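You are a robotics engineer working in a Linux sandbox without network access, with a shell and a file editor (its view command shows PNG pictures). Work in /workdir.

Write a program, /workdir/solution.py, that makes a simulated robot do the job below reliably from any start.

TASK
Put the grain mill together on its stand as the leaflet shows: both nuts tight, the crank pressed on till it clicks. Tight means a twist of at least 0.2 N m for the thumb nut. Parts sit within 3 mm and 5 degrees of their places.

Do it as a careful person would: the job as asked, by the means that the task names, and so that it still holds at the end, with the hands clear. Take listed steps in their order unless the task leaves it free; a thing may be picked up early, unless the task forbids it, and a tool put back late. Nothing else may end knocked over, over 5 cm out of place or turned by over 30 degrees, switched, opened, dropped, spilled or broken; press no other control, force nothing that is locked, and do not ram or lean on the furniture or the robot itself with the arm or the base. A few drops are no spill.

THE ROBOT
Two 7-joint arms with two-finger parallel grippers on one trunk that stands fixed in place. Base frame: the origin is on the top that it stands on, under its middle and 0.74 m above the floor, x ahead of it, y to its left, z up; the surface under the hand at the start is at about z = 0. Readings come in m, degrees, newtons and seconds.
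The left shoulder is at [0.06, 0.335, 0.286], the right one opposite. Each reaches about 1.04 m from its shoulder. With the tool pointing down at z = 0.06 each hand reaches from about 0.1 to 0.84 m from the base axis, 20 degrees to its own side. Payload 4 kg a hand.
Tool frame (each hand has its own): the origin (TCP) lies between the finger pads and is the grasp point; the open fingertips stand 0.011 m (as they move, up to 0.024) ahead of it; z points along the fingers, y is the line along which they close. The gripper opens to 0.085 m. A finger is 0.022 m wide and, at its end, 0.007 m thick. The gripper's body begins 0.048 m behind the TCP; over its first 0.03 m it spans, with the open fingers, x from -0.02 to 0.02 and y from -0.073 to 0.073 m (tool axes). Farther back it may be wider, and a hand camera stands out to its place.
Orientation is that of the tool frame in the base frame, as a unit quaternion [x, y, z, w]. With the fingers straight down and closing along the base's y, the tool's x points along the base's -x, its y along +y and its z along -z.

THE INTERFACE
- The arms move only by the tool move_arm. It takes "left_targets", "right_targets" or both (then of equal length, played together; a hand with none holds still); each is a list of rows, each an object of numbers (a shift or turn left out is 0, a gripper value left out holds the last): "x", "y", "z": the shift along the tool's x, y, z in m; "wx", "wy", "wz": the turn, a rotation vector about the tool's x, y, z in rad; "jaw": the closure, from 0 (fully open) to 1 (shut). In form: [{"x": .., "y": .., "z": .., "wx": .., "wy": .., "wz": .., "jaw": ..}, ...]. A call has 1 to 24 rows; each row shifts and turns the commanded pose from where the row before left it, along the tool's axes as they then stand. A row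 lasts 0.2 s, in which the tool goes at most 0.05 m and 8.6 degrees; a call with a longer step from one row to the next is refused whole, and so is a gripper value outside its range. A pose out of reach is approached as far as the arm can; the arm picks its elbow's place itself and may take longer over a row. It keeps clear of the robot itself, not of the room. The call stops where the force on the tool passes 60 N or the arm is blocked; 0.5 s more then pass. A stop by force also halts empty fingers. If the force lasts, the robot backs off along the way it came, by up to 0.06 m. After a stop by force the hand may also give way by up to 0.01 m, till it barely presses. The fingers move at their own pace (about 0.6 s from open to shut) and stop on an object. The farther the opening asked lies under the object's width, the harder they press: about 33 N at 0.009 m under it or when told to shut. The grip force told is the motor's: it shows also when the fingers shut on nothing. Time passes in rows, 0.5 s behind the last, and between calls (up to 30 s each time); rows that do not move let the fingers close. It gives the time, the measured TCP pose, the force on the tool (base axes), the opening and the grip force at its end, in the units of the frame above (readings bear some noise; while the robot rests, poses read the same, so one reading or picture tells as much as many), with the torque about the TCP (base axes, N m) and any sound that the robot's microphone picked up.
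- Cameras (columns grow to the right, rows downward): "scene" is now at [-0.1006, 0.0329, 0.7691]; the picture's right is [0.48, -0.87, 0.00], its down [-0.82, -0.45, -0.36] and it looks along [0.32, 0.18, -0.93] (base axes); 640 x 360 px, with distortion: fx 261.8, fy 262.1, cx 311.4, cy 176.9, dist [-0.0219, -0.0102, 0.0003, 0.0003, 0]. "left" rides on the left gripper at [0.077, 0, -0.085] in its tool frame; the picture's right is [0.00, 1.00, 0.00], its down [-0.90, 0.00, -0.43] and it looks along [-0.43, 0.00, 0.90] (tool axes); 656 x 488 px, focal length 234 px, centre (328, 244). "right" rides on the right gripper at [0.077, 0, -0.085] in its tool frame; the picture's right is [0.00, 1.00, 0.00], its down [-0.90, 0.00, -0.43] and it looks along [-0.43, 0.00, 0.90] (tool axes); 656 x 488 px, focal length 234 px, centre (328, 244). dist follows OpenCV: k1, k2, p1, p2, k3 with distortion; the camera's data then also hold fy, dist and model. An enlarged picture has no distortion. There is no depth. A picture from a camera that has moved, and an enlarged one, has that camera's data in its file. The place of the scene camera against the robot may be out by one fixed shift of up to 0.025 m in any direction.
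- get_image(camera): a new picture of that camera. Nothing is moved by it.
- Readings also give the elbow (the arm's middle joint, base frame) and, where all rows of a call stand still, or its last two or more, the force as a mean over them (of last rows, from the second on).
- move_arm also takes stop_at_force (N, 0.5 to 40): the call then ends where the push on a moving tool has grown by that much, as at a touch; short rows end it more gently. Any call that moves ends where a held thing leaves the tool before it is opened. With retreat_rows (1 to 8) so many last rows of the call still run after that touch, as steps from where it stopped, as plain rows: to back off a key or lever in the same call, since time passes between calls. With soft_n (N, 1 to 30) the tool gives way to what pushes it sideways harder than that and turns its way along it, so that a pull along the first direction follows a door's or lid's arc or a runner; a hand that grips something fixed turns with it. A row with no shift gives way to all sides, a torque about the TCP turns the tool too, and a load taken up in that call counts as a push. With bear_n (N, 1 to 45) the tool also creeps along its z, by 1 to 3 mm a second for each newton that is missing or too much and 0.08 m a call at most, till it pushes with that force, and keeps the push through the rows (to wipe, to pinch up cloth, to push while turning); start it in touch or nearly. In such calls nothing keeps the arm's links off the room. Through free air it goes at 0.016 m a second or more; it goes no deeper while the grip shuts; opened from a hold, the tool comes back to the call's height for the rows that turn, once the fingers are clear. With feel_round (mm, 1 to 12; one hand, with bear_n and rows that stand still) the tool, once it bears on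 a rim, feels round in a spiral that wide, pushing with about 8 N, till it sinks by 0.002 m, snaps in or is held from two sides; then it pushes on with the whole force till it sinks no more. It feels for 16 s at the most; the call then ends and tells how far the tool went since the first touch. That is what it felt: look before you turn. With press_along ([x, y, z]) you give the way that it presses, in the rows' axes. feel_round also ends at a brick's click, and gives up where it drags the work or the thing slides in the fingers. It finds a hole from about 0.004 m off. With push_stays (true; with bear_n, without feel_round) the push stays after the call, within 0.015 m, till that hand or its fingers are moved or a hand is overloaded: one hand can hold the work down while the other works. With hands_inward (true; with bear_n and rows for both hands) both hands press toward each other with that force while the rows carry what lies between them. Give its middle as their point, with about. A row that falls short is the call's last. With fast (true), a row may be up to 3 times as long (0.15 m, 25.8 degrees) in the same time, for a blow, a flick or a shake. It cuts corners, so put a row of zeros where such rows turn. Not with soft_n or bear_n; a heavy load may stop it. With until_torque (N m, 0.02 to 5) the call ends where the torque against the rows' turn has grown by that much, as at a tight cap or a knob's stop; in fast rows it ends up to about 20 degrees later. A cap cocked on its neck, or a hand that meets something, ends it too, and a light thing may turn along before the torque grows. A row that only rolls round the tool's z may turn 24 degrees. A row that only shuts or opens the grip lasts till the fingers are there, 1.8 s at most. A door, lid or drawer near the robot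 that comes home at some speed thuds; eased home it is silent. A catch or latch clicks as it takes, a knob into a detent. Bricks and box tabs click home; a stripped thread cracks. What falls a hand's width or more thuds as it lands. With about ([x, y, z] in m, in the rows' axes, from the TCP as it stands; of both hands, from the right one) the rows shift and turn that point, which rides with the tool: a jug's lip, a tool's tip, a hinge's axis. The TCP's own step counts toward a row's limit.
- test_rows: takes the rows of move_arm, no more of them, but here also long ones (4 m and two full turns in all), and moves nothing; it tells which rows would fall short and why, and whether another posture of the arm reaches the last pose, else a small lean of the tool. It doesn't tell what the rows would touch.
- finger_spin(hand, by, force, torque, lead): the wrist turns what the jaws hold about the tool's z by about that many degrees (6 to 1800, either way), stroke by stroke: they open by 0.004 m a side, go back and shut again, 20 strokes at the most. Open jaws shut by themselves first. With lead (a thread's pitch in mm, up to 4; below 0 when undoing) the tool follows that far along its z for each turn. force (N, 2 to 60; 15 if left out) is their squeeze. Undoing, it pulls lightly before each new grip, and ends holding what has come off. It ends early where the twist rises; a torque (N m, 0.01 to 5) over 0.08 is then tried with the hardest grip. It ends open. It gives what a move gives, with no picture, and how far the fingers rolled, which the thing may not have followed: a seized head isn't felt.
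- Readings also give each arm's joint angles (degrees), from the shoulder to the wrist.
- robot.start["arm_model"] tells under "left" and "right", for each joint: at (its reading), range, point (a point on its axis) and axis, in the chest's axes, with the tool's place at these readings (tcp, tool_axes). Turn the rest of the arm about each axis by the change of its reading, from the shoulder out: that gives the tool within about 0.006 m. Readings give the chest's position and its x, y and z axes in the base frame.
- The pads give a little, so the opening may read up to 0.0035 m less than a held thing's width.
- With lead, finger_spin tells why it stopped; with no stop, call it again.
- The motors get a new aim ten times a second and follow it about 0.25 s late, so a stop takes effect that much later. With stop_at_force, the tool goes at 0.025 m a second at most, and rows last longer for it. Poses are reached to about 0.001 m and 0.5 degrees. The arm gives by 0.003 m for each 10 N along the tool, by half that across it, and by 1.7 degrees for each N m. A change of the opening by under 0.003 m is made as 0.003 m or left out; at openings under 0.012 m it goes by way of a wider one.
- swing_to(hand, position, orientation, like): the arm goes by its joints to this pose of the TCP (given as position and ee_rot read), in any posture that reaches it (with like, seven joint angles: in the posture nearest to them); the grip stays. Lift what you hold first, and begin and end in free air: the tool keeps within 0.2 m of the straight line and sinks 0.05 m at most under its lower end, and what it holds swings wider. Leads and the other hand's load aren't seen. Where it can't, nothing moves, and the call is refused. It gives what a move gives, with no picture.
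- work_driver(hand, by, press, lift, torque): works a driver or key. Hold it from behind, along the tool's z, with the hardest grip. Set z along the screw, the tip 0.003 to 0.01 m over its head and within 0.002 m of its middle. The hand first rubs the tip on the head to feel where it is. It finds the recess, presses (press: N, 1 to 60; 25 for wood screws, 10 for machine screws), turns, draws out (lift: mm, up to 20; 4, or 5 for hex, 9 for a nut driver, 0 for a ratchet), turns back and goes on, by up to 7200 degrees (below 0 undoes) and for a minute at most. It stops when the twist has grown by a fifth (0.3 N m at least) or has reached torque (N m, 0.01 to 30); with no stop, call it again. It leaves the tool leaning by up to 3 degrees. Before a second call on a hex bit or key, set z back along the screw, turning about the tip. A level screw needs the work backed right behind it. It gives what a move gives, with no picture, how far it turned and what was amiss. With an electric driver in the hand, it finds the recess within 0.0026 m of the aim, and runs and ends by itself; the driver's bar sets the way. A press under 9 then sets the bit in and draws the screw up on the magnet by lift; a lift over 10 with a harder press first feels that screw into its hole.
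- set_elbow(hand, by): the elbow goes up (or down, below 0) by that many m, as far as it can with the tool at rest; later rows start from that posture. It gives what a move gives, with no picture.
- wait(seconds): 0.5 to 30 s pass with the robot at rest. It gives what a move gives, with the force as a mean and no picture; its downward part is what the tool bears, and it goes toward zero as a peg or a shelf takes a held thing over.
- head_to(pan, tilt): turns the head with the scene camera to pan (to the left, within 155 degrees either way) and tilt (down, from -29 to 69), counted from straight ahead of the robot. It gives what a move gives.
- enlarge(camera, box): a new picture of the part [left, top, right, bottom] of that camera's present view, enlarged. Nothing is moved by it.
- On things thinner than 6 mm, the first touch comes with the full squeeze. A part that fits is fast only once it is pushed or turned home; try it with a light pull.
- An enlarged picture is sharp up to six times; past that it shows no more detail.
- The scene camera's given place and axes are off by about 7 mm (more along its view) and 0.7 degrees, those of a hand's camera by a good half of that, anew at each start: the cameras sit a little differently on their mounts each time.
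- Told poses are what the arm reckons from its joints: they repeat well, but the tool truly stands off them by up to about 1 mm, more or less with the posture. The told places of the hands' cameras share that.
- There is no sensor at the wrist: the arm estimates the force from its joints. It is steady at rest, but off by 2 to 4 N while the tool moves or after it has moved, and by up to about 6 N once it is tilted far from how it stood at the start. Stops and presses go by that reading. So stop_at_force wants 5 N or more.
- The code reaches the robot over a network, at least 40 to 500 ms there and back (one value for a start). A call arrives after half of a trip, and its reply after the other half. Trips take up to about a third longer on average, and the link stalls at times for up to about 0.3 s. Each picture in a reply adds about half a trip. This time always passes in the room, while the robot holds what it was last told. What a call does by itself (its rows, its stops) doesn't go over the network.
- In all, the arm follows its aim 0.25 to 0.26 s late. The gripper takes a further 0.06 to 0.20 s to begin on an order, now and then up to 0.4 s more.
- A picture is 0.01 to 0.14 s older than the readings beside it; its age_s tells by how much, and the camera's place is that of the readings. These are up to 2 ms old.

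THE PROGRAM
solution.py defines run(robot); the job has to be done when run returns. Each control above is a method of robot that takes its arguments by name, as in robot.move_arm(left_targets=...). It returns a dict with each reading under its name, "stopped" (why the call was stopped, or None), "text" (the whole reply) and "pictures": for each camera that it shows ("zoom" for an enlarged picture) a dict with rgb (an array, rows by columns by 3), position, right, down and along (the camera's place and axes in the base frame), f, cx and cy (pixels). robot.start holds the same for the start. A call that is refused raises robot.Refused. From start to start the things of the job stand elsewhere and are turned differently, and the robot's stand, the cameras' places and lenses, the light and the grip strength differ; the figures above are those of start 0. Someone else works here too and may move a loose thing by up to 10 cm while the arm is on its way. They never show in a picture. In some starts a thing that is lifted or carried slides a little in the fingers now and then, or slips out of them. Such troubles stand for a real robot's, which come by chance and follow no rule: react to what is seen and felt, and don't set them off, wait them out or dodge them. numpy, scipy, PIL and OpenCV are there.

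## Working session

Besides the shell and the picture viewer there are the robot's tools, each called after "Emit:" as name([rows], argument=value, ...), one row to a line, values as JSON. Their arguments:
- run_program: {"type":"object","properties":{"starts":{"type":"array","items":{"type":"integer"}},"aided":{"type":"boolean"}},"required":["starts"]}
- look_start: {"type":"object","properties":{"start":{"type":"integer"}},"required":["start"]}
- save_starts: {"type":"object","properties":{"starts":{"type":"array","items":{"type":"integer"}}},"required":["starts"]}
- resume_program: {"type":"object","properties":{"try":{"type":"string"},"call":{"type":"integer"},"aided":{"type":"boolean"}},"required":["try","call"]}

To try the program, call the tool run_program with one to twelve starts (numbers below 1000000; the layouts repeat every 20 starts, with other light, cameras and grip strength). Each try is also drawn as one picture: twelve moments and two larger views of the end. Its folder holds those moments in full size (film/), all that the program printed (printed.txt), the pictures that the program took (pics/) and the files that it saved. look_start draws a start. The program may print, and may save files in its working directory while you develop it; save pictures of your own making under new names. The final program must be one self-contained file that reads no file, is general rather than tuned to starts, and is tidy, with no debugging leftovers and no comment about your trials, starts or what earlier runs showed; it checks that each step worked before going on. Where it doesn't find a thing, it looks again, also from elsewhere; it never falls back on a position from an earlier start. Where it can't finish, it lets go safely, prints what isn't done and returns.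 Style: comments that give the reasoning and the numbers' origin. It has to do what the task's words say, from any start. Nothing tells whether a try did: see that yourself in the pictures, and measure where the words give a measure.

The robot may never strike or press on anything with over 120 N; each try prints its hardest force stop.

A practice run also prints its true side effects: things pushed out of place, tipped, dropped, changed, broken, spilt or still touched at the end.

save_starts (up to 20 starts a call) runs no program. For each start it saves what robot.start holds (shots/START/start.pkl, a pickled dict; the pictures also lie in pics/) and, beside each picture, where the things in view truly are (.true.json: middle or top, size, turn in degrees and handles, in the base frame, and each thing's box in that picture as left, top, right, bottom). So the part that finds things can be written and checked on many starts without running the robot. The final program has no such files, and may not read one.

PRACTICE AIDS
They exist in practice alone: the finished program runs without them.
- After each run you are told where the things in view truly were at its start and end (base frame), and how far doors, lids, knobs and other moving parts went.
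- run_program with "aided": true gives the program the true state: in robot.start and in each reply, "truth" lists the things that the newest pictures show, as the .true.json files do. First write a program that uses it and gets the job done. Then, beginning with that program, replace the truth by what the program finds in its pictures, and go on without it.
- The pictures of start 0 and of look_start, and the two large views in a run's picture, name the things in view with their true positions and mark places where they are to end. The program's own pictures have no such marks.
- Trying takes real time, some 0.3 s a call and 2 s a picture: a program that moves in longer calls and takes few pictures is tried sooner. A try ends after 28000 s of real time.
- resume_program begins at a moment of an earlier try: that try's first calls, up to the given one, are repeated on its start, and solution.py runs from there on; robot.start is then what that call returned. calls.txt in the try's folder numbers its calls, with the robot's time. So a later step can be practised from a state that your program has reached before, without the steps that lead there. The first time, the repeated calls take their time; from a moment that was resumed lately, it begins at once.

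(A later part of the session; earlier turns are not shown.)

```bash
cd /workdir; cat src/45_find.py src/50_arm.py
```

```text
# ----------------------------------------------------------------------------------------------
# Finding things on the bench
# ----------------------------------------------------------------------------------------------

def likeness(view, shape, T, others=()):
    """The share of a shape's visible surface that shows its paints; each paint counts alike."""
    box = view.project(apply(T, shape.hull))
    pixels = np.stack(np.meshgrid(*np.linspace(box.min(0), box.max(0), 28).T), axis=-1).reshape(-1, 2)
    way = view.rays(pixels)
    far = shape.hits(apply(inv(T), view.eye), way @ T[:3, :3])
    seen = np.isfinite(far.min(0)) & view.holds(pixels)
    seen[seen] = in_sight(view.eye + way[seen] * far.min(0)[seen, None], view.eye, list(others) + view.covers)
    paints = np.array([str(s.paint) for s in shape.solids])[far.argmin(0)]
    shares = [view.sample(pixels[seen & (paints == p)], view.paint(p)).mean()
              for p in PAINTS if np.count_nonzero(seen & (paints == p)) > 3]
    return float(np.mean(shares)) if shares else 0.0


def showing(view, shape, T, others=()):
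    """The share of a shape that a view can show."""
    points = apply(T, shape.hull[::max(1, len(shape.hull) // 24)])
    within = view.holds(view.project(points), 2) & (apply(inv(view.T), points)[:, 2] > 0.02)
    return float(np.mean(within & in_sight(points + 0.5 * MM * UP, view.eye, list(others) + view.covers)))


def painted_from_above(views, paint, z):
    """Where a paint lies at a height, as the views agree; those from straight above count most."""
    total, weights = 0, 1e-4
    for v in views:
        weight = v.from_above(v.steepness(), z, BENCH)
        total, weights = total + weight * v.from_above(v.paint(paint), z, BENCH), weights + weight
    return total / weights


class Rest:
    """One way in which a thing rests on the bench: its pose T there, after how many degrees of heading
    it looks the same again (0 if it is round), and the holds that it offers."""

    def __init__(self, shape, holds=(), period=0, T=np.eye(4)):
        self.shape, self.holds, self.period, self.T = shape, holds, period, T
        self.poses = [turn("z", h) @ shift(*-apply(T, shape.middle)[:2]) @ T for h in range(0, period or 1, 6)]
        paints = sorted({s.paint for s in shape.solids if s.paint})
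        self.patches = {p: Shape(*[s for s in shape.solids if s.paint == p]) for p in paints}

    def alike(self, T):
        """The poses that look the same as T."""
        return [T @ inv(self.T) @ turn("z", h) @ self.T for h in range(0, 360, self.period or 10)]

    def at(self, spot):
        """Its poses at a spot, turned every way."""
        return [shift(*spot) @ turn("z", h) @ self.poses[0] for h in range(0, 360, 15)]

    def stencil(self, patch, T):
        """A paint's footprint, less a band round it that should be free of that paint."""
        reach = np.ceil((np.linalg.norm(self.shape.size) / 2 + 16 * MM) / BENCH.step) * BENCH.step
        places = Grid((-reach, -reach), (reach, reach), BENCH.step).places
        inside = np.isfinite(heights(patch, T, places))
        gap = ndimage.distance_transform_edt(~ndimage.binary_fill_holes(inside)) * BENCH.step
        band = (gap > 6 * MM) & (gap < 14 * MM)
        return (inside / inside.sum() - 0.8 * band / band.sum()).astype(np.float32)

    def hints(self, views, near, taken, count, level):
        """The poses on a level at which the paints fit best, outside of the (place, radius) spots that
        are taken. Of two that fit alike, the one closer to `near` comes first."""
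        z, extent = level
        maps = {p: painted_from_above(views, p, z + 0.8 * apply(self.poses[0], patch.hull)[:, 2].max()) for p, patch in self.patches.items()}
        merit, which = np.zeros(BENCH.shape), np.zeros(BENCH.shape, int)
        for i, T in enumerate(self.poses):
            fits = np.mean([np.sqrt(np.maximum(cv2.filter2D(maps[p], -1, self.stencil(patch, T)), 0)) for p, patch in self.patches.items()], axis=0)
            which[fits > merit], merit = i, np.maximum(merit, fits)
        if extent is None:
            # A thing on the bench has bench round it; a drawing on a leaflet has none.
            around = int((self.shape.size.max() + 50 * MM) / BENCH.step)
            extent = cv2.blur(painted_from_above(views, "bench", 0), (around, around)) > 0.15
        places, found = BENCH.places, []
        for place, radius in taken:
            merit[np.linalg.norm(places - place[:2], axis=2) < radius] = 0
        merit = np.where(extent & (merit > 0.35), merit / (1 + (np.linalg.norm(places - near[:2], axis=2) / 0.6) ** 2), 0)
        while len(found) < count and merit.max() > 0:
            cell = np.unravel_index(merit.argmax(), merit.shape)
            found.append(shift(*places[cell], z) @ self.poses[which[cell]])
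            merit[np.linalg.norm(places - places[cell], axis=2) < max(15 * MM, 0.3 * self.shape.size.max())] = 0
        return found

    def judge(self, view, T, reach, others=(), spin=0):
        """Settle a pose on a view, from up to `reach` m and `spin` degrees off. Gives the pose and how
        well edges and paint agree, from 0 to 1."""
        level = shift(*apply(T, self.shape.middle))
        turns = np.arange(-spin, spin + 1, 2) if self.period else [0]
        T = max((slide(view, self.shape, level @ turn("z", a) @ inv(level) @ T, reach, others) for a in turns), key=lambda r: r[1])[0]
        level = shift(*apply(T, self.shape.middle))
        T, edges = fit([view], self.shape, T, (2 * MM, 2 * MM, 0, 0, 0, 2 if self.period else 0), 1.5 * MM, others, level)
        return T, edges * np.sqrt(likeness(view, self.shape, T, others))

    def best_views(self, views, T, others):
        merit = [showing(v, self.shape, T, others) for v in views]
        order = sorted(range(len(views)), key=lambda i: -merit[i] ** 3 * views[i].scale(T[:3, 3]) * unit(views[i].eye - T[:3, 3])[2] ** 2)
        return [views[i] for i in order[:3] if merit[i] > 0.6]

    def find(self, views, near, others=(), taken=(), count=8, level=(0.0, None)):
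        """(score, pose) for each likely place, the best first. level: the bench, or a height with the cells that have it."""
        found, reach = [], max(10 * MM, self.shape.size[:2].max() / 6)       # paint tells a big thing's place less well
        for T in self.hints(views, near, taken, count, level):
            judged = [self.judge(v, T, reach, others, spin=8) for v in self.best_views(views, T, others)]
            if judged:
                judged.sort(key=lambda r: -r[1])
                found.append((float(np.mean([score for _, score in judged[:2]])), judged[0][0]))
        found.sort(key=lambda r: -r[0])
        return [(score, T) for score, T in found
                if all(np.linalg.norm((apply(T, self.shape.middle) - place)[:2]) > radius for place, radius in taken)]


def footing(shape, T):
    """The place under a shape's middle, at the level of its lowest point."""
    return np.r_[apply(T, shape.middle)[:2], apply(T, shape.hull)[:, 2].min()]


def work_out(views, shape, turns, place, others):
    """How a shape lies whose footing is near a place, in one of the turns (to within about 8 degrees).
    Gives the pose and how well edges and paint agree."""
    tried = []
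    for R in turns:
        T = shift(*place - footing(shape, R)) @ R
        slid = [slide(v, shape, T, 15 * MM, others, grain=min(shape.size.max() / 40, 1.2 * MM)) for v in views]
        tried.append((sum(score for _, score in slid), pose(R[:3, :3], np.median([P[:3, 3] for P, _ in slid], axis=0))))
    found = []
    for _, T in sorted(tried, key=lambda t: -t[0])[:12]:
        for reach in (3 * MM, MM):
            T, edges = fit(views, shape, T, (3 * MM, 3 * MM, 4 * MM, 8, 8, 4), reach, others, shift(*apply(T, shape.middle)))
        found.append((T, edges * np.sqrt(np.mean([likeness(v, shape, T, others) for v in views]))))
    return max(found, key=lambda f: f[1])


# ----------------------------------------------------------------------------------------------
# One arm: its joints, its moves and its camera
# ----------------------------------------------------------------------------------------------

# Fingers down, closing along the base's y, the camera on the robot's side of the hand.
DOWN = pose(np.diag([-1.0, 1.0, -1.0]))
FULL_OPENING, SHUT = 85 * MM, 1.2 * MM      # empty jaws read less than SHUT
GIVE = 0.4 * MM         # for each newton that the tool pushes with


def tip_ahead(opening):
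    """How far the fingertips stand ahead of the TCP. Each finger rides on a 57.5 mm link that stands
    37 mm out when open, which gives the 11 to 24 mm of the robot's description."""
    out = 37 * MM - (FULL_OPENING - opening) / 2
    return np.sqrt((57.5 * MM) ** 2 - out ** 2) - 33 * MM


class Chain:
    """An arm's kinematics, for many postures at once. Joint angles in degrees."""

    def __init__(self, model, chest):
        self.zero = np.array(model["at"], float)
        self.low, self.high = np.array(model["range"], float).T
        self.points = np.array(model["point"], float) + chest
        self.axes = unit(np.array(model["axis"], float))
        self.tool = pose(Rotation.from_matrix(np.array(model["tool_axes"]).T).as_matrix(), np.array(model["tcp"]) + chest)
        self.cross = np.array([np.cross(np.eye(3), a) for a in self.axes])

    def forward(self, q):
        """The tool's poses, and the joints' points and axes."""
        a = np.radians(np.atleast_2d(q) - self.zero)
        T = np.tile(np.eye(4), (len(a), 1, 1))
        points, axes = [], []
        for i, K in enumerate(self.cross):
            points.append(T[:, :3, :3] @ self.points[i] + T[:, :3, 3])
            axes.append(T[:, :3, :3] @ self.axes[i])
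            step = np.tile(np.eye(4), (len(a), 1, 1))
            step[:, :3, :3] += np.sin(a[:, i])[:, None, None] * K + (1 - np.cos(a[:, i]))[:, None, None] * (K @ K)
            step[:, :3, 3] = self.points[i] - step[:, :3, :3] @ self.points[i]
            T = T @ step
        return T @ self.tool, np.stack(points, 1), np.stack(axes, 1)

    def follow(self, q, goals):
        """The postures that reach the goals from q with joint 3 held, and how much room (degrees) they
        leave to the joints' ends and to the stretched elbow and wrist; -1 where out of reach."""
        q = np.array(q, float)
        use = np.array([1, 1, 0, 1, 1, 1, 1.0])
        for _ in range(14):
            T, points, axes = self.forward(q)
            miss = np.hstack([goals[:, :3, 3] - T[:, :3, 3],
                              0.3 * Rotation.from_matrix(goals[:, :3, :3] @ T[:, :3, :3].transpose(0, 2, 1)).as_rotvec()])
            if np.abs(miss).max() < 0.2 * MM:
                break
            J = np.concatenate([np.cross(axes, T[:, None, :3, 3] - points), 0.3 * axes], axis=2) * use[:, None]
            step = np.degrees(J @ np.linalg.solve(J.transpose(0, 2, 1) @ J + 1e-4 * np.eye(6), miss[..., None]))[..., 0]
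            q += step * np.minimum(1, 30 / np.maximum(np.abs(step).max(1, keepdims=True), 1e-9))
        return q, np.where(np.abs(miss).max(1) < MM, self.room(q), -1.0)

    def room(self, q):
        return np.minimum(np.minimum(q - self.low, self.high - q).min(1), np.minimum(q[:, 3] - 18, np.abs(q[:, 5]) - 4))

    def solve(self, goals, swivel=0.0):
        """Postures with the elbow up, or swivelled aside by joint 3, and their room."""
        wrist = goals[:, :3, 3] - goals[:, :3, 2] * np.linalg.norm(self.tool[:3, 3] - self.points[5]) - self.points[1]
        side = np.sign(self.axes[0, 2])
        q = np.tile([0.0, 25, 0, 90, 0, 65, 0], (len(goals), 1))
        q[:, 2] = swivel
        q[:, 0] = side * np.degrees(np.arctan2(wrist[:, 1], wrist[:, 0])) + 0.7 * swivel
        T = self.forward(q)[0]
        roll = np.arctan2(np.sum(goals[:, :3, 0] * T[:, :3, 1], 1), np.sum(goals[:, :3, 0] * T[:, :3, 0], 1))
        q[:, 6] = np.degrees(roll) * np.sign(self.axes[6] @ self.tool[:3, 2])
        q, room = self.follow(q, goals)
        reached = (room != -1)
        q = wrap(q)
        return q, np.where(reached, self.room(q), -1.0)


class Arm:
    def __init__(self, robot, name):
        self.robot, self.name, self.side = robot, name, 1 if name == "left" else -1
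        self.chain = Chain(robot.start["arm_model"][name], np.array(robot.start["chest position"]))
        self.offset = np.zeros(3)                   # the tool's true place against its told one
        self.heard = ""
        self.read(robot.start)
        self.aim, self.rested = self.T, True        # aim: the pose from which the next rows count
        picture = robot.start["pictures"][name]
        axes = Rotation.from_matrix(np.column_stack([picture["right"], picture["down"], picture["along"]]))
        self.lens = View(picture, pose(axes.as_matrix(), picture["position"]))
        self.camera = inv(self.T) @ self.lens.T     # in the tool frame
        self.white = BENCH_RGB                      # the bench's colour in this camera
        self.grasp = None

    def read(self, reply):
        n = self.name
        self.reply, self.heard = reply, self.heard + str(reply.get("heard") or "")
        self.T = pose(Rotation.from_quat(reply[n + "_ee_rot"]).as_matrix(), reply[n + "_position"] + self.offset)
        self.force = np.array(reply[n + "_wrist_force"], float)
        self.opening, self.posture = reply[n + "_width"], np.array(reply[n + "_joint angles"], float)
        return reply

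    def rows(self, goals, pace, roll=8.0):
        """Rows along straight lines from the commanded pose through the goals; one pace for all or one for each."""
        rows, at = [], self.aim
        for goal, step in zip(goals, np.broadcast_to(pace, len(goals))):
            way, spin = goal[:3, 3] - at[:3, 3], log_rot(at[:3, :3].T @ goal[:3, :3])
            n = int(max(1, np.ceil(np.linalg.norm(way) / step), np.ceil(np.degrees(np.linalg.norm(spin)) / roll)))
            for k in range(n):
                axes = at[:3, :3] @ exp_rot(spin * k / n)
                rows.append(dict(zip(("x", "y", "z", "wx", "wy", "wz"), map(float, np.r_[axes.T @ way, spin] / n))))
            at = goal
        return rows

    def send(self, rows, **how):
        for first in range(0, len(rows), 24):
            reply = self.read(self.robot.move_arm(**{self.name + "_targets": rows[first:first + 24]}, **how))
            if reply["stopped"]:
                break
        self.rested = False
        return reply

    def move(self, *goals, pace=0.03, **how):
        """Go straight through the goals, at most `pace` m a row. Tells why it stopped, or None."""
        stopped = self.send(self.rows(goals, pace), **how)["stopped"]
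        if not stopped and np.greater(apart(self.T, goals[-1]), (6 * MM, 4)).any():
            stopped = "it fell short"       # of a joint's end, or to keep clear of the robot itself
        self.aim = self.T if stopped else goals[-1]
        return stopped

    def move_exactly(self, *goals, **how):
        """As move, and then make up for what the arm's own readings say is missing."""
        stopped = self.move(*goals, **how)
        if not stopped:
            self.rest()
            if apart(self.T, self.aim)[0] > 0.25 * MM:
                self.aim = self.T
                self.move(goals[-1])
        return stopped

    def reaches(self, *goals):
        """Whether the robot would go all the way through the goals."""
        goals = goals[::-1][::1 + len(goals) // 12][::-1]
        return "fall short" not in self.robot.test_rows(**{self.name + "_targets": self.rows(goals, 1.0, 90)})["text"]

    def swing(self, goal, posture=None, halvings=2):
        """Go to a pose by the joints. Tells whether it got there."""
        if posture is None:
            swivels = np.array([0.0, -35, 35, -70, 70])
            postures, room = self.chain.solve(np.array([goal] * len(swivels)), swivels)
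            if room.max() < 2:
                return False
            posture = postures[np.argmax(np.minimum(room, 15) - np.abs(swivels) / 30)]
        try:
            self.read(self.robot.swing_to(hand=self.name, position=(goal[:3, 3] - self.offset).tolist(), like=posture.tolist(),
                                          orientation=Rotation.from_matrix(goal[:3, :3]).as_quat().tolist()))
        except self.robot.Refused:
            # Where a leaning tool turns far round, the joints' way sags too much. Raise its middle.
            middle = (self.posture + posture)[None] / 2
            via = self.chain.forward(middle)[0]
            via[0, 2, 3] = max(via[0, 2, 3], min(self.T[2, 3], goal[2, 3]))
            middle, room = self.chain.follow(middle, via)
            return bool(halvings and room[0] > 0 and self.swing(via[0], middle[0], halvings - 1) and self.swing(goal, posture, halvings - 1))
        self.aim, self.rested = self.T if self.reply["stopped"] else goal, False
        return not self.reply["stopped"]

    def press(self, force, way, **how):
        """Push with a force for a second or two. The aim is then beyond the tool by what the arm gives."""
        self.send([{}] * 8, bear_n=force, press_along=(self.aim[:3, :3].T @ way).tolist(), **how)
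        self.aim = shift(*GIVE * max(0, -self.force @ way) * way) @ self.T

    def jaw(self, opening):
        self.send([dict(jaw=float(np.clip(1 - opening / FULL_OPENING, 0, 1)))])

    def rest(self):
        """The arm creeps on for about half a second after a move, and a picture is older than its readings."""
        if not self.rested:
            self.read(self.robot.wait(seconds=0.5))
            self.rested = True

    def enlarged(self, box):
        self.rest()
        picture = self.robot.enlarge(camera=self.name, box=[float(v) for v in box])["pictures"]["zoom"]
        view = View(picture, self.T @ self.camera, self.white)
        view.covers = [(fingers(self.opening), self.T)]
        return view

    def look(self, points, margin, rough=0.1 * MM):
        """A picture, enlarged so that it just holds the points and a margin round them: six times at
        most, and no more than makes a detail of the size `rough` about a pixel wide."""
        self.rest()
        points = (points[:, None] + margin * np.vstack([np.eye(3), -np.eye(3)])).reshape(-1, 3)
        points, size = apply(inv(self.T @ self.camera), points), self.lens.size
        at = np.clip(self.lens.pixels(points), 0, size)
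        share = max((np.ptp(at, axis=0) / size).max(), 1 / 6, rough * self.lens.f / points[:, 2].mean() / 1.3)
        half = size * min(share, 0.99) / 2
        middle = np.clip((at.min(0) + at.max(0)) / 2, half, size - half)
        return self.enlarged(np.r_[middle - half, middle + half])

    def look_at(self, shape, T, margin):
        return self.look(apply(T, shape.hull), margin, shape.rough)


def calibrate(sightings, stand):
    """Find how each camera sits on its hand and how far each tool is off its told place, from the
    hand's own fingers and from the stand seen from several sides. sightings: for each arm its views,
    the one of its fingers first. Corrects the arms and the views, and gives the stand's pose."""
    def marks(view, shape, T):
        points = Trace(view, shape, T, 0).local
        points = points[::max(1, len(points) // 30)]
        return view, points, view.project(apply(T, points))

    arms, on_hand, on_stand = list(sightings), [], []
    for n, arm in enumerate(arms):
        view = sightings[arm][0]
        tool, along, tips = view.covers.pop()[1], view.T[:3, 2], fingertips(arm.opening)
        guesses = [slide(view, tips, shift(*along * depth * MM) @ tool, 10 * MM, along=along)[0] for depth in range(-16, 17)]
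        T = max((fit([view], tips, T, (2 * MM, 2 * MM, 2 * MM, 0.5, 0.5, 0.5), MM) for T in guesses), key=lambda f: f[1])[0]
        on_hand.append(marks(view, tips, T))
        for view in sightings[arm][1:]:
            if showing(view, STAND, stand) > 0.75:
                T, agreement = fit([view], STAND, slide(view, STAND, stand, 15 * MM)[0], (4 * MM, 4 * MM, 5 * MM, 0.7, 0.7, 1.5), 3 * MM)
                if agreement > 0.35:
                    on_stand.append((n, view.T @ inv(arm.camera), *marks(view, STAND, T)))
    # How far each may be off: the stand on the bench; by the robot's description each camera on its
    # mount, and each tool from its told pose, throughout and in the single view.
    sigma = np.array([[10 * MM, 10 * MM, 0, 0, 0, 0.03]] + [[4 * MM] * 3 + [0.006] * 3] * 2 + [[0.8 * MM] * 3 + [0] * 3] * 2
                     + [[0.4 * MM] * 3 + [0.001] * 3] * len(on_stand))

    def poses(x):
        P = [twist(v) for v in x.reshape(-1, 6) * sigma]
        return stand @ P[0], [arm.camera @ mount for arm, mount in zip(arms, P[1:3])], P[3:5], P[5:]

    def miss(x):
        T, cameras, offsets, errors = poses(x)
        seen = [(inv(camera), *marked) for camera, marked in zip(cameras, on_hand)]
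        seen += [(inv(offsets[n] @ tool @ error @ cameras[n]) @ T, *marked) for error, (n, tool, *marked) in zip(errors, on_stand)]
        return np.concatenate([(view.pixels(apply(P, points)) - at).ravel() for P, view, points, at in seen])

    x = np.zeros(sigma.size)
    for spread in (30, 2):
        x, _ = descend(miss, x, 1.0, spread)
    T, cameras, offsets, _ = poses(x)
    for arm, camera, offset in zip(arms, cameras, offsets):
        for view in sightings[arm]:
            view.T = offset @ view.T @ inv(arm.camera) @ camera
        arm.camera, arm.offset, arm.aim, arm.T = camera, offset[:3, 3], offset @ arm.aim, offset @ arm.T
    return T
```

```bash
cd /workdir; sed -n 272,300p src/70_job.py; cat dev/hook.py dev/x_drop.py; cat dev/st.py dev/dd.py; cat dev/lg.sh; ls runs | tail -20
```

```text
                        raise Mishap(f"the {arm.grasp.part} was stopped on its way")
                    return station
        self.go(arm, shift(z=max(0, stations[0].above[2, 3] - arm.aim[2, 3])) @ arm.aim)
        return self.go_over(arm, stations)

    def let_go(self, arm):
        """Open the jaws a little, so that they touch nothing else, and draw the hand up."""
        arm.grasp = None
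        if arm.aim[2, 3] < arm.T[2, 3] - 2 * MM:
            arm.move(shift(z=-MM) @ arm.T)      # a hand that still pushes would spring down as it opens
        arm.jaw(arm.opening + 2 * RELEASE_GAP)
        arm.move(*[shift(z=z * MM) @ arm.aim for z in (5, 12, 25, 45)])

    def set_down(self, arm, stations, grip, rest):
        """Lower the held part at one of the stations till it touches, and let go."""
        grasp, part = arm.grasp, arm.grasp.part
        goal = inv(ALOFT) @ self.carry(arm, stations).T @ inv(grip)
        self.gauge(arm)
        tool = goal @ inv(grasp.T)
        self.go(arm, *[shift(z=z) @ tool for z in (max(arm.aim[2, 3] - tool[2, 3], 12 * MM), 12 * MM, -5 * MM)],
                pace=(5 * MM, 5 * MM, 2 * MM), stop_at_force=TOUCH)
        self.press(arm, 6)
        self.let_go(arm)
        if rest is part.rest:
            part.T = goal
        else:
            part.lose(goal)     # it may not have stayed as it was put

    def put_back(self, arm):


# ======== development logging (not part of the solution) ========
import pickle, time, zlib, resource
np.set_printoptions(precision=1, suppress=True, linewidth=200)
_LOG = open('dev.txt', 'w'); _N = [0]; _CLOCK = [0.0]; _CALLS = [0]; _IN = []; _W = [0]; _Q = [0]; _TRUTH = [[]]; _LAST = [None, None]; _SURVEY = []
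def _say(*a):
    print(f'[{_CALLS[0]:3d} {_CLOCK[0]:4.0f}]', *a, file=_LOG, flush=True)
def _d(A, B):
    return f'{(B[:3,3]-A[:3,3])/MM} {np.degrees(log_rot(B[:3,:3]@A[:3,:3].T))}'
_vinit = View.__init__
def _vi(s, picture, *a, **k):
    _vinit(s, picture, *a, **k); s.meta = {k: v for k, v in picture.items() if k != 'rgb'}; s.call = len(_SURVEY)
View.__init__ = _vi
def _nm(s): return next((k for k, v in globals().items() if v is s and k.isupper()), None)
def _dump(tag, view, shape, T0, T, others, **kw):
    _N[0] += 1
    pickle.dump(dict(tag=tag, pic=view.meta, call=view.call, camT=view.T, bench=view.bench, shape=_nm(shape), T0=T0, T=T, others=[(_nm(s), P) for s, P in others if _nm(s)],
                     tool=view.covers[0][1] if view.covers else None, opening=_W[0], truth=_TRUTH[0], **kw), open(f'v{_N[0]:03d}.pkl', 'wb'))
    return f'v{_N[0]:03d}'
def _wrap(cls, name, before=None, after=None):
    f = getattr(cls, name, None)
    if f is None: return
    def g(self, *a, **k):
        _IN.append(name)
        try:
            if before: before(self, *a, **k)
            r = f(self, *a, **k)
            if after: after(self, r, *a, **k)
            return r
        except Mishap as e:
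            if not getattr(e, 'said', 0): e.said = 1; _say('MISHAP in', '/'.join(_IN[1:]), e)
            raise
        finally: _IN.pop()
    setattr(cls, name, g)
_NAMES = {'flour bin': BIN, 'bush': BUSH, 'spindle': SPINDLE, 'spacer': SPACER, 'cone burr': CONE, 'burr housing': HOUSING, 'ring burr': RING_BURR, 'hopper': HOPPER,
          'bridge': BRIDGE, 'setting ring': SETTING_RING, 'thumb nut': NUT, 'crank': CRANK}
def _true(shape, T):
    m = apply(T, shape.middle)
    c = [t for t in _TRUTH[0] if _NAMES.get(t['name']) is shape]
    if not c: return ''
    t = min(c, key=lambda t: np.linalg.norm(m - t['centre']))
    return f" err {(m - t['centre']) / MM} lean {lean(T):.1f}/{t['tilt']}"
_fit = fit
def fit(views, shape, T, freedom, reach, others=(), frame=None):
    r = _fit(views, shape, T, freedom, reach, others, frame)
    if _IN and not {'identify', 'survey', 'examine'} & set(_IN) and _IN[-1] != 'judge':
        if _IN[-1] == 'sight_spindle':
            if _LAST[0] is None or r[1] > _LAST[0][0][1]: _LAST[0] = (r, views[0], T, others, frame)
        else: _say('   fit', _IN[-1][:11], _d(T, r[0]), f'{r[1]:.2f}', _dump(_IN[-1], views[0], shape, T, r[0], others, score=r[1], freedom=freedom, reach=reach, frame=frame), _true(shape, r[0]))
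    return r
def _sighted(job, r, *a):
    (T, score), view, T0, others, frame = _LAST[0]; _LAST[0] = None
    _say('   spindle top', r / MM, f'{score:.2f}', _dump('sight_spindle', view, SPINDLE, frame, T, others, score=score), _true(SPINDLE, T))
_wrap(Job, 'sight_spindle', None, _sighted)
def _judged(self, r, view, T, reach, others=(), spin=0):
    if not {'identify', 'survey', 'search'} & set(_IN):
        _say('   judge', _d(T, r[0]), f'{r[1]:.2f}', _dump('judge', view, self.shape, T, r[0], others, score=r[1], reach=reach), _true(self.shape, r[0]))
_wrap(Rest, 'judge', None, _judged)
def _read(self, r, reply):
    _CLOCK[0] = reply.get('clock', _CLOCK[0]); _W[0] = self.opening
    if reply.get('stopped') or reply.get('heard') or 'strokes' in reply:
        _say('   stop:', str(reply.get('stopped'))[:70].replace('stopped in ', '').replace('the force on the tool changed', 'TOUCH'), '| F', self.force, 'z %.1f' % (self.T[2, 3] / MM),
             {k[-20:]: v for k, v in reply.items() if not k.startswith(('left', 'right', 'chest', 'head', 'pictures', 'text', 'clock', 'stopped', 'arm_model', 'truth'))})
_wrap(Arm, 'read', None, _read)
for _n in ('spot', 'note_grasp', 'in_hand', 'sight_stand', 'sight_posts', 'set_down', 'put_on', 'slide_in', 'tighten', 'click_on', 'push_home', 'inspect', 'line_up', 'thread', 'check_grip'):
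    _wrap(Job, _n)
_wrap(Job, 'gauge', None, lambda s, r, arm: _say('   gauge', r, 'base %.2f' % arm.grasp.agreement, _true(arm.grasp.part.shape, arm.T @ arm.grasp.T)))
def _ri(q): return q.rests.index(q.rest) if q.rest in q.rests else len(q.rests) - 1
def _mounting(job, p):
    _say('==', p, 'MB', resource.getrusage(resource.RUSAGE_SELF).ru_maxrss // 1024); b = job.bench
    st = dict(job.robot.start); st['pictures'] = {n: dict(st['pictures'][n], rgb=np.zeros((488, 656, 3), np.uint8)) for n in ('left', 'right')}
    state = dict(start=st, arms=[(a.camera, a.offset, a.white, a.aim) for a in job.arms], stand=b.stand, relief=b.relief.astype(np.float16), calls=_CALLS[0],
                 parts=[(q.T, _ri(q), q.mounted) for q in b.parts + [b.holder]])
    open(f'state{_CALLS[0]}.bin', 'wb').write(zlib.compress(pickle.dumps(state)))
_wrap(Job, 'mount', _mounting)
_RESUME = None
_mount, _survey = Job.mount, Job.survey
def _mount2(job, p):
    if not (_RESUME and p.mounted): return _mount(job, p)
def _survey2(job):
    if not _RESUME: return _survey(job)
    s, b = _RESUME, job.bench
    for a, (cam, off, w, aim) in zip(job.arms, s['arms']):
        a.camera, a.offset, a.white, a.aim = cam, off, w, aim; a.read(job.robot._r.start)
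    b.stand, b.relief = s['stand'], s['relief'].astype(np.float32); _CALLS[0] = s['calls']
    for q, (T, r, m) in zip(b.parts + [b.holder], s['parts']): q.T, q.rest, q.mounted = T, q.rests[r], m
Job.mount, Job.survey = _mount2, _survey2
_enl = Arm.enlarged
def _enl2(arm, box):
    v = _enl(arm, box); _SURVEY.append(dict(call=v.call, arm=arm.name, tool=arm.T, camT=v.T, opening=arm.opening, white=arm.white, stack=list(_IN), truth=_TRUTH[0]))
    pickle.dump(_SURVEY, open('views.pkl', 'wb')); return v
Arm.enlarged = _enl2
_wrap(Job, 'search', lambda s, p, *a, **k: _say(' search', p, p.last is not None and p.last / MM), lambda s, r, p: _say(' found', p, footing(p.shape, p.T) / MM, _true(p.shape, p.T)))
_wrap(Job, 'put_back', lambda s, arm: _say(' put back'))
_wrap(Job, 'take', None, lambda s, r, p, plan: _say(' taken, opening %.1f' % (plan.arm.opening / MM)))
_wrap(Job, 'carry', None, lambda s, r, arm, *a: _say(' carried, z %.0f' % ((arm.T @ arm.grasp.T)[2, 3] / MM), 'tool', arm.T[:3, 3] / MM))
_wrap(Job, 'lower', None, lambda s, r, arm, gates, seat: _say(' lowered to', ((arm.T @ arm.grasp.T)[:3, 3] - seat[:3, 3]) / MM) or _LAST.__setitem__(1, seat))
_wrap(Job, 'press', None, lambda s, r, arm, *a, **k: _say(' pressed', a[:1], k, ((arm.T @ arm.grasp.T)[:3, 3] - _LAST[1][:3, 3]) / MM if arm.grasp and 'thread' in _IN else arm.T[:3, 3] / MM, 'F', arm.force))
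_wrap(Job, 'identify', None, lambda s, r, p, *a, **k: _say(' identify', p, p.T is not None and (apply(p.T, p.shape.middle) / MM, _ri(p)), p.T is not None and _true(p.shape, p.T)))
_wrap(Job, 'examine', None, lambda s, r, p, place, turns: _say(' examined', p, place / MM, len(turns), '%.2f' % r[1], r[0] is not None and (footing(p.shape, r[0]) / MM, _true(p.shape, r[0])), 'views to', len(_SURVEY)))
_wrap(Job, 'spin', None, lambda s, r, p, most: _say(' spun', p, r, [(t.get('yaw'), round(t['centre'][2] / MM, 2)) for t in _TRUTH[0] if t['name'] == 'thumb nut' and np.linalg.norm(p.T[:2, 3] - t['centre'][:2]) < 0.01]))
_wrap(Job, 'tamp', None, lambda s, r, p, *a: _say(' tamped', p, '%.1f' % (r[1] / MM)))
_wrap(Job, 'set_aside', None, lambda s, r, p: r and _say(' set aside'))
_wrap(Bench, 'way_aside', None, lambda s, r, p: _say(' way aside', p, bool(r)))
_wrap(Job, 'survey', None, lambda s, r: _say('stand', s.bench.stand[:3, 3] / MM, '%.2f' % heading(s.bench.stand[:, 0]), [(a.camera[:3, 3] / MM, a.offset / MM) for a in s.arms]))
_wrap(Job, 'approach', None, lambda s, r, *a: _say(' approach', r[0].name, r[1][:3, 3] / MM))
_wrap(Bench, 'route', None, lambda s, r, p, *a: _say(' no route') if not r[0] else _say(' route', r[0].arm.name, 'tilt %.0f' % attitude(r[0].hold.T)[1], 'pick %.1f place %.1f' % (r[0].picks[0].cost, r[0].places[0].cost), 'via spot' if r[1] else ''))
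_wrap(Arm, 'swing', None, lambda s, r, T, *a: r or _say('   no swing', s.name, T[:3, 3] / MM))
_wrap(Arm, 'reaches', None, lambda s, r, *T: r or _say('   no reach', s.name, T[-1][:3, 3] / MM, _Q[1][:300]))
_wrap(Arm, 'move', None, lambda s, r, *T, **k: r == 'it fell short' and _say('   SHORT', s.name, _d(T[-1], s.T), '/'.join(_IN[1:]), _Q[1][:200]))
_Q.append('')
class _Counter:
    def __init__(s, r): s._r = r
    def __getattr__(s, n):
        f = getattr(s._r, n)
        if n == 'start' and _RESUME: return _RESUME['start']
        if n in ('start', 'Refused'): return f
        def g(**k):
            try: r = f(**k)
            except s._r.Refused as e:
                _say('   REFUSED', n, str(e)[:200]); raise
            if r.get('truth'): _TRUTH[0] = r['truth'] if isinstance(r['truth'], list) else r['truth']['things']
            _CALLS[0] += 1; _Q[0] = [r.get(h + '_joint angles') for h in ('left', 'right')]; _Q[1] = r['text']
            return r
        return g
_run = run
def run(robot):
    _run(_Counter(robot))

import base64
_P = dict(spindle=0.6); _P0 = 0.33; _FORCE = {}
_RNG = [None]; _DROPPED = set()
_go = Job.go
def _go2(job, arm, *goals, **how):
    if _RNG[0] is None: _RNG[0] = np.random.default_rng(int(abs(job.bench.stand[:2, 3]).sum() * 1e9) % 2 ** 31)
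    if _IN and _IN[-1] == 'carry' and len(goals) > 3 and arm.grasp and arm.grasp.part.name not in _DROPPED:
        name = arm.grasp.part.name
        if _RNG[0].random() < _P.get(name, _P0):
            _DROPPED.add(name)
            rows = arm.rows(goals, how['pace']); k = int(_RNG[0].random() * 0.75 * len(rows))
            rows = rows[:k + 4] + [{}] * 4
            rows[k] = dict(rows[k], jaw=float(np.clip(1 - (arm.opening + 0.012) / FULL_OPENING, 0, 1)))
            for first in range(0, len(rows), 24): arm.send(rows[first:first + 24])
            arm.aim = arm.T; arm.jaw(0)
            _say('DROP', name, k, 'of', len(goals), (arm.T @ arm.grasp.T)[:3, 3] / MM)
            job.check_grip(arm)
            raise Mishap('dev drop failed')
    return _go(job, arm, *goals, **how)
Job.go = _go2
exec(open('/workdir/dev/dd.py').read())
class R: pass
def bench_at(run,name):
    """The bench as the program knew it when it began on a part."""
    names=[p.name for p in mill_parts()]; st=state(run,names.index(name)); r=R(); r.start=st['start']
    arms=[Arm(r,n) for n in ('left','right')]; b=Bench(arms)
    for a,(cam,off,w,aim) in zip(arms,st['arms']): a.camera,a.offset,a.white,a.aim=cam,off,w,aim
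    b.stand,b.relief=st['stand'],st['relief'].astype(np.float32)
    for q,(T,k,m) in zip(b.parts+[b.holder],st['parts']): q.T,q.rest,q.mounted=T,q.rests[k],m
    return b,b.part(name)
exec(open('/workdir/dev/dumps.py').read().split("if __name__")[0])
import zlib
def state(run,k=0): return pickle.loads(zlib.decompress(open(sorted(glob.glob(f'/workdir/runs/{run}/state*.bin'),key=lambda f:int(f.split('state')[-1][:-4]))[k],'rb').read()))
def dumps(runs,tags,names=None):
    for run in runs:
        V=pickle.load(open(f'/workdir/runs/{run}/views.pkl','rb')); st=state(run); last=None
        for f in sorted(glob.glob(f'/workdir/runs/{run}/v[0-9]*.pkl')):
            d=pickle.load(open(f,'rb'))
            if d['tag'] not in tags or names and d['shape'] not in names or d['call']==last: continue
            last=d['call']; d=load(f,None); d['arm']=V[d['call']]['arm']; d['stack']=V[d['call']]['stack']; d['offset']=st['arms'][d['arm']=='right'][1]
            d['key']=run.split('start')[1]+d['arm'][0].upper(); d['id']=d['key']+f[-7:-4]; d['run']=run
            yield d
def runs(*n): return sorted(os.path.basename(r) for k in n for r in glob.glob(f'/workdir/runs/{k:03d}_start*'))
#!/bin/bash
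# lg.sh RUN from to
sed -n "/$2/,/$3/p" /workdir/runs/$1/dev.txt | cut -c1-160 | grep -v "fit in_hand\|identify\|carried\|sight_stand" | sed 's/ lean / /; s/-0\. /0 /g; s/ 0\. / 0 /g; s/  */ /g'
020_start7
021_start17
022_start22
022_start24
022_start25
022_start26
022_start27
022_start28
022_start29
022_start30
022_start31
022_start32
023_start40
023_start41
023_start42
023_start43
023_start44
023_start45
023_start46
023_start47
```

```bash
cd /workdir; for s in 40 41 42 43 44; do echo "--- $s"; grep -E "DROP|MISHAP|search|found|examined|no route|way aside" runs/023_start$s/dev.txt | cut -c1-170 | sed 's/array//g; s/  */ /g' | tail -22; done
```

```text
--- 40
[622 1856] MISHAP in set_down/carry/check_grip the ring burr slipped out
[622 1856] search ring burr [151.3 144.9 80. ]
[639 1908] examined ring burr [173.2 104.6 0. ] 189 0.52 (([173.4, 104.2, -1.3]), ' err [ 29.4 -40.8 -34.2] lean 179.7/90') views to 130
[639 1908] found ring burr [173.4 104.2 0. ] err [ 29.4 -40.8 -33. ] lean 180.0/90
[669 1990] search ring burr [142. 140. 25.4]
[686 2029] examined ring burr [142.9 141.1 0. ] 189 0.40 (([143. , 140.5, -0.8]), ' err [-0. -0.5 -0.3] lean 90.6/90') views to 139
[686 2029] found ring burr [143. 140.5 0. ] err [-0. -0.5 0.4] lean 90.0/90
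[708 2067] MISHAP in set_down/carry/check_grip the ring burr slipped out
[708 2067] search ring burr [143.3 137.4 80.1]
[725 2099] examined ring burr [ 85.6 140.6 0. ] 189 0.47 (([ 85.3, 140.3, -1.9]), ' err [-0.7 -0.7 -1.7] lean 179.6/180') views to 147
[725 2099] found ring burr [ 85.3 140.3 0. ] err [-0.7 -0.7 0. ] lean 180.0/180
[750 2186] search ring burr [142. 140. 25.4]
[767 2236] examined ring burr [146.1 143.5 0. ] 189 0.49 (([145.8, 143. , -1.1]), ' err [-0.2 0. -0.6] lean 89.6/90') views to 156
[767 2236] found ring burr [145.8 143. 0. ] err [-0.2 0. 0.4] lean 90.0/90
[768 2257] REFUSED swing_to it found no way there; nothing moved
[769 2263] REFUSED swing_to it found no way there; nothing moved
[770 2267] REFUSED swing_to it found no way there; nothing moved
[770 2267] MISHAP in take the right arm doesn't get there
[794 2319] search ring burr [142. 140. 12.]
[811 2372] examined ring burr [141.4 140.4 -0. ] 189 0.67 (([141.6, 140.4, -0.3]), ' err [-0.4 -0.6 -0.2] lean 0.3/0') views to 165
[811 2372] found ring burr [141.6 140.4 0. ] err [-0.4 -0.6 0. ] lean 0.0/0
[831 2431] MISHAP in put_on/thread/carry/check_grip the ring burr slipped out
--- 41
[277 733] examined left thumb nut [230.2 53.5 -0. ] 189 0.60 (([230.5, 53.5, -1.1]), ' err [-154.5 131.5 -1.1] lean 179.8/0') views to 58
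[277 733] found left thumb nut [230.5 53.5 0. ] err [-154.5 131.5 0. ] lean 180.0/0
[277 733] no route
[277 733] search spindle [540.7 -34.8 7.3]
[295 842] examined spindle [539.2 68. 0. ] 91 0.26 (([538.5, 59.6, 2.2]), ' err [100.5 300.6 -70.7] lean 90.9/0') views to 63
[295 842] found spindle [538.5 59.6 3.1] err [100.5 300.6 -70.7] lean 92.0/0
[295 842] no route
[295 842] search spindle [538.5 59.6 10.3]
[312 951] examined spindle [538.3 107.9 -0. ] 91 0.35 (([537.7, 107.2, 1.3]), ' err [ 99.7 348.2 -71.7] lean 91.1/0') views to 68
[312 951] found spindle [537.7 107.2 0. ] err [ 99.7 348.2 -73.7] lean 92.0/0
[312 951] no route
[312 951] search spindle [537.7 107.2 7.3]
[327 1006] examined spindle [536.5 173.3 0. ] 91 0.37 (([536.1, 182.7, -1.4]), ' err [ 98.1 423.7 -72.5] lean 88.8/0') views to 73
[327 1006] found spindle [536.1 182.7 0. ] err [ 98.1 423.7 -73.7] lean 92.0/0
[327 1006] no route
[327 1006] way aside hopper True
[352 1088] no route
[352 1088] search spindle [536.1 182.7 7.3]
[369 1162] examined spindle [594.1 245.6 -0. ] 91 0.30 (([597.2, 246.6, -5. ]), ' err [159.2 487.6 -75.7] lean 88.3/0') views to 82
[369 1162] found spindle [597.2 246.6 0. ] err [159.2 487.6 -73.7] lean 92.0/0
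[369 1162] no route
[369 1162] MISHAP in no hand has room to take the spindle
--- 42
[323 969] search spindle [523.7 182.4 7.3]
[338 1022] examined spindle [595.2 241.2 0. ] 91 0.28 (([603.2, 253.3, 4.1]), ' err [259.2 364.3 -67.9] lean 89.8/0') views to 72
[338 1022] found spindle [603.2 253.3 5.9] err [259.2 364.3 -67.9] lean 92.0/0
[338 1022] no route
[338 1022] search spindle [603.2 253.3 13.1]
[353 1078] examined spindle [529.8 258.4 -0. ] 91 0.29 (([529.8, 257.8, -2.5]), ' err [185.8 368.8 -74.6] lean 89.9/0') views to 77
[353 1078] found spindle [529.8 257.8 0. ] err [185.8 368.8 -73.7] lean 92.0/0
[353 1078] no route
[353 1078] way aside bridge True
[379 1154] no route
[379 1154] way aside right thumb nut True
[399 1209] MISHAP in set_aside/set_down/carry/check_grip the right thumb nut slipped out
[399 1209] search right thumb nut [201.4 243.1 58.5]
[416 1241] examined right thumb nut [250. 237.9 0. ] 189 0.54 (([249.7, 237.7, -1.4]), ' err [-153.3 -42.3 -21.3] lean 179.7/1') views to 89
[416 1241] found right thumb nut [249.7 237.7 0. ] err [-153.3 -42.3 -20. ] lean 180.0/1
[416 1241] no route
[416 1241] search spindle [529.8 257.8 7.3]
[431 1322] examined spindle [598.8 316. -0. ] 91 0.21 (([593.9, 304.1, -4. ]), ' err [249.9 415.1 -74.4] lean 88.0/0') views to 94
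[440 1335] examined spindle [592.8 246.7 0. ] 91 0.27 (([600.2, 247.8, 7.8]), ' err [256.2 358.8 -63.9] lean 89.5/0') views to 97
[440 1335] found spindle [600.2 247.8 10. ] err [256.2 358.8 -63.7] lean 92.0/0
[440 1335] no route
[440 1335] MISHAP in no hand has room to take the spindle
--- 43
[643 1705] examined upper bush [351.6 163.1 -0. ] 189 0.38 (([351.6, 162.4, -1.2]), ' err [ 0.6 0.4 -0.1] lean 89.9/90') views to 127
[643 1705] found upper bush [351.6 162.4 0. ] err [0.6 0.4 1.1] lean 90.0/90
[643 1705] no route
[643 1705] search upper bush [351.6 162.4 12.1]
[658 1762] examined upper bush [351.5 162.3 0. ] 189 0.38 (([351.3, 162.2, -1.7]), ' err [ 0.3 0.2 -0.6] lean 90.2/90') views to 132
[658 1762] found upper bush [351.3 162.2 0. ] err [0.3 0.2 1.1] lean 90.0/90
[658 1762] no route
[658 1762] search upper bush [351.3 162.2 12.1]
[673 1817] examined upper bush [524.6 170.3 -0. ] 189 0.17 (([513.1, 186. , 0.3]), ' err [162.1 24. 3. ] lean 102.8/90') views to 137
[682 1835] examined upper bush [521.8 207.1 0. ] 189 0.27 (([515.7, 199. , 0. ]), ' err [164.7 37. 1. ] lean 76.5/90') views to 140
[682 1835] found upper bush [515.7 199. 0. ] err [164.7 37. 1. ] lean 76.5/90
[682 1835] no route
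[682 1835] search upper bush [515.7 199. 12. ]
[699 1919] examined upper bush [424.3 -1.3 10. ] 189 0.25 (([423.3, 11.5, 10.3]), ' err [ 43.3 -39.5 -52.6] lean 87.9/0') views to 145
[699 1919] found upper bush [423.3 11.5 10. ] err [ 43.3 -39.5 -52.9] lean 90.0/0
[699 1919] no route
[699 1919] search upper bush [423.3 11.5 22.1]
[715 1999] examined upper bush [526.2 67.8 0. ] 189 0.21 (([525.4, 83.4, 3. ]), ' err [145.4 32.4 -60.1] lean 77.2/0') views to 150
[725 2041] examined upper bush [531.6 -76. -0. ] 189 0.36 (([528.6, -78. , 2.1]), ' err [ 148.6 -129. -59. ] lean 105.2/0') views to 153
[725 2041] found upper bush [528.6 -78. 0. ] err [ 148.6 -129. -61.1] lean 105.2/0
[725 2041] no route
[725 2041] MISHAP in no hand has room to take the upper bush
--- 44
[371 1123] way aside crank True
[396 1192] no route
[396 1192] search spindle [310.3 5.4 17.3]
[416 1298] examined spindle [542.1 22.1 -0. ] 91 0.31 (([542.9, 27. , -0.1]), ' err [232.9 21. -7.3] lean 92.5/90') views to 80
[416 1298] found spindle [542.9 27. 0. ] err [232.9 21. -7.7] lean 92.0/90
[416 1298] no route
[416 1298] search spindle [542.9 27. 7.3]
[433 1409] examined spindle [595.1 54.3 0. ] 91 0.17 (([603.6, 58.7, -0.6]), ' err [293.6 52.7 51.4] lean 0.8/90') views to 85
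[442 1424] examined spindle [542.9 107. 0. ] 91 0.29 (([541.3, 119.5, 2.7]), ' err [231.3 113.5 -5. ] lean 92.0/90') views to 88
[442 1424] found spindle [541.3 119.5 0. ] err [231.3 113.5 -7.7] lean 92.0/90
[442 1424] no route
[442 1424] search spindle [541.3 119.5 7.3]
[457 1484] examined spindle [542. 194.2 0. ] 91 0.30 (([542.6, 183.9, -1.5]), ' err [232.6 177.9 -7.9] lean 93.1/90') views to 93
[457 1484] found spindle [542.6 183.9 0. ] err [232.6 177.9 -7.7] lean 92.0/90
[457 1484] no route
[457 1484] way aside bridge True
[481 1559] no route
[481 1559] search spindle [542.6 183.9 7.3]
[498 1624] examined spindle [542.3 193.3 0. ] 91 0.37 (([541.1, 193.6, 2.3]), ' err [231.1 187.6 -2.8] lean 88.8/90') views to 102
[498 1624] found spindle [541.1 193.6 4.9] err [231.1 187.6 -2.8] lean 92.0/90
[498 1624] no route
[498 1624] MISHAP in no hand has room to take the spindle
```

```bash
cd /workdir; for r in runs/02[0-3]_start*; do echo "$r: $(grep -E 'MISHAP|DROP' $r/dev.txt | sed 's/^\[[^]]*\] //; s/MISHAP in [a-z_\/]* //; s/DROP \([a-z ]*\) [0-9].*/[DROP \1]/' | tr '\n' ';' | cut -c1-420)"; done
```

```text
runs/020_start0: 
runs/020_start1: the flour bin isn't where it was seen;the hand was stopped on its way to the burr housing;
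runs/020_start16: the burr housing slipped out;
runs/020_start17: the lower bush isn't where it was seen;
runs/020_start18: the hopper isn't where it was seen;
runs/020_start19: the lower bush met something on its way down;the cone burr isn't where it was seen;
runs/020_start3: the hand was stopped on its way to the burr housing;the burr housing isn't where it was seen;
runs/020_start39: the cone burr slipped out;
runs/020_start4: the hopper has shifted in the fingers;the right arm doesn't get there;
runs/020_start7: the ring burr isn't where it was seen;the hopper slipped out;no hand has room to take the hopper;
runs/021_start17: 
runs/022_start22: the flour bin slipped out;the burr housing slipped out;
runs/022_start24: 
runs/022_start25: 
runs/022_start26: the cone burr slipped out;
runs/022_start27: the cone burr isn't where it was seen;
runs/022_start28: the lower bush slipped out;the cone burr stays 105 mm over its seat;the burr housing isn't where it was seen;the ring burr has shifted in the fingers;
runs/022_start29: 
runs/022_start30: the lower bush was stopped on its way down;
runs/022_start31: the crank isn't where it was seen;
runs/022_start32: the lower bush was stopped on its way down;
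runs/023_start40: the flour bin isn't where it was seen;[DROP flour bin];the flour bin slipped out;[DROP spacer];the spacer slipped out;[DROP burr housing];the burr housing slipped out;the ring burr slipped out;[DROP ring burr];the ring burr slipped out;the ring burr slipped out;the ring burr slipped out;the right arm doesn't get there;the ring burr slipped out;
runs/023_start41: [DROP flour bin];the flour bin slipped out;[DROP spindle];the spindle slipped out;[DROP left thumb nut];the left thumb nut slipped out;no hand has room to take the spindle;
runs/023_start42: [DROP flour bin];the flour bin slipped out;[DROP lower bush];the lower bush slipped out;[DROP spindle];the spindle slipped out;the right thumb nut slipped out;no hand has room to take the spindle;
runs/023_start43: [DROP burr housing];the burr housing slipped out;[DROP ring burr];the ring burr slipped out;the upper bush isn't where it was seen;no hand has room to take the upper bush;
runs/023_start44: [DROP flour bin];the flour bin slipped out;[DROP spindle];the spindle slipped out;[DROP ring burr];the ring burr slipped out;no hand has room to take the spindle;
runs/023_start45: the lower bush stands -3 mm over its seat;
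runs/023_start46: [DROP lower bush];the lower bush slipped out;[DROP spindle];the spindle slipped out;[DROP hopper];the hopper slipped out;[DROP left thumb nut];the left thumb nut slipped out;[DROP right thumb nut];the right thumb nut slipped out;the left arm doesn't get there;[DROP upper bush];the upper bush slipped out;
runs/023_start47: [DROP burr housing];the burr housing slipped out;[DROP ring burr];the ring burr slipped out;[DROP hopper];the hopper slipped out;[DROP bridge];the bridge slipped out;[DROP left thumb nut];the left thumb nut slipped out;[DROP setting ring];the setting ring slipped out;[DROP crank];the crank slipped out;
```

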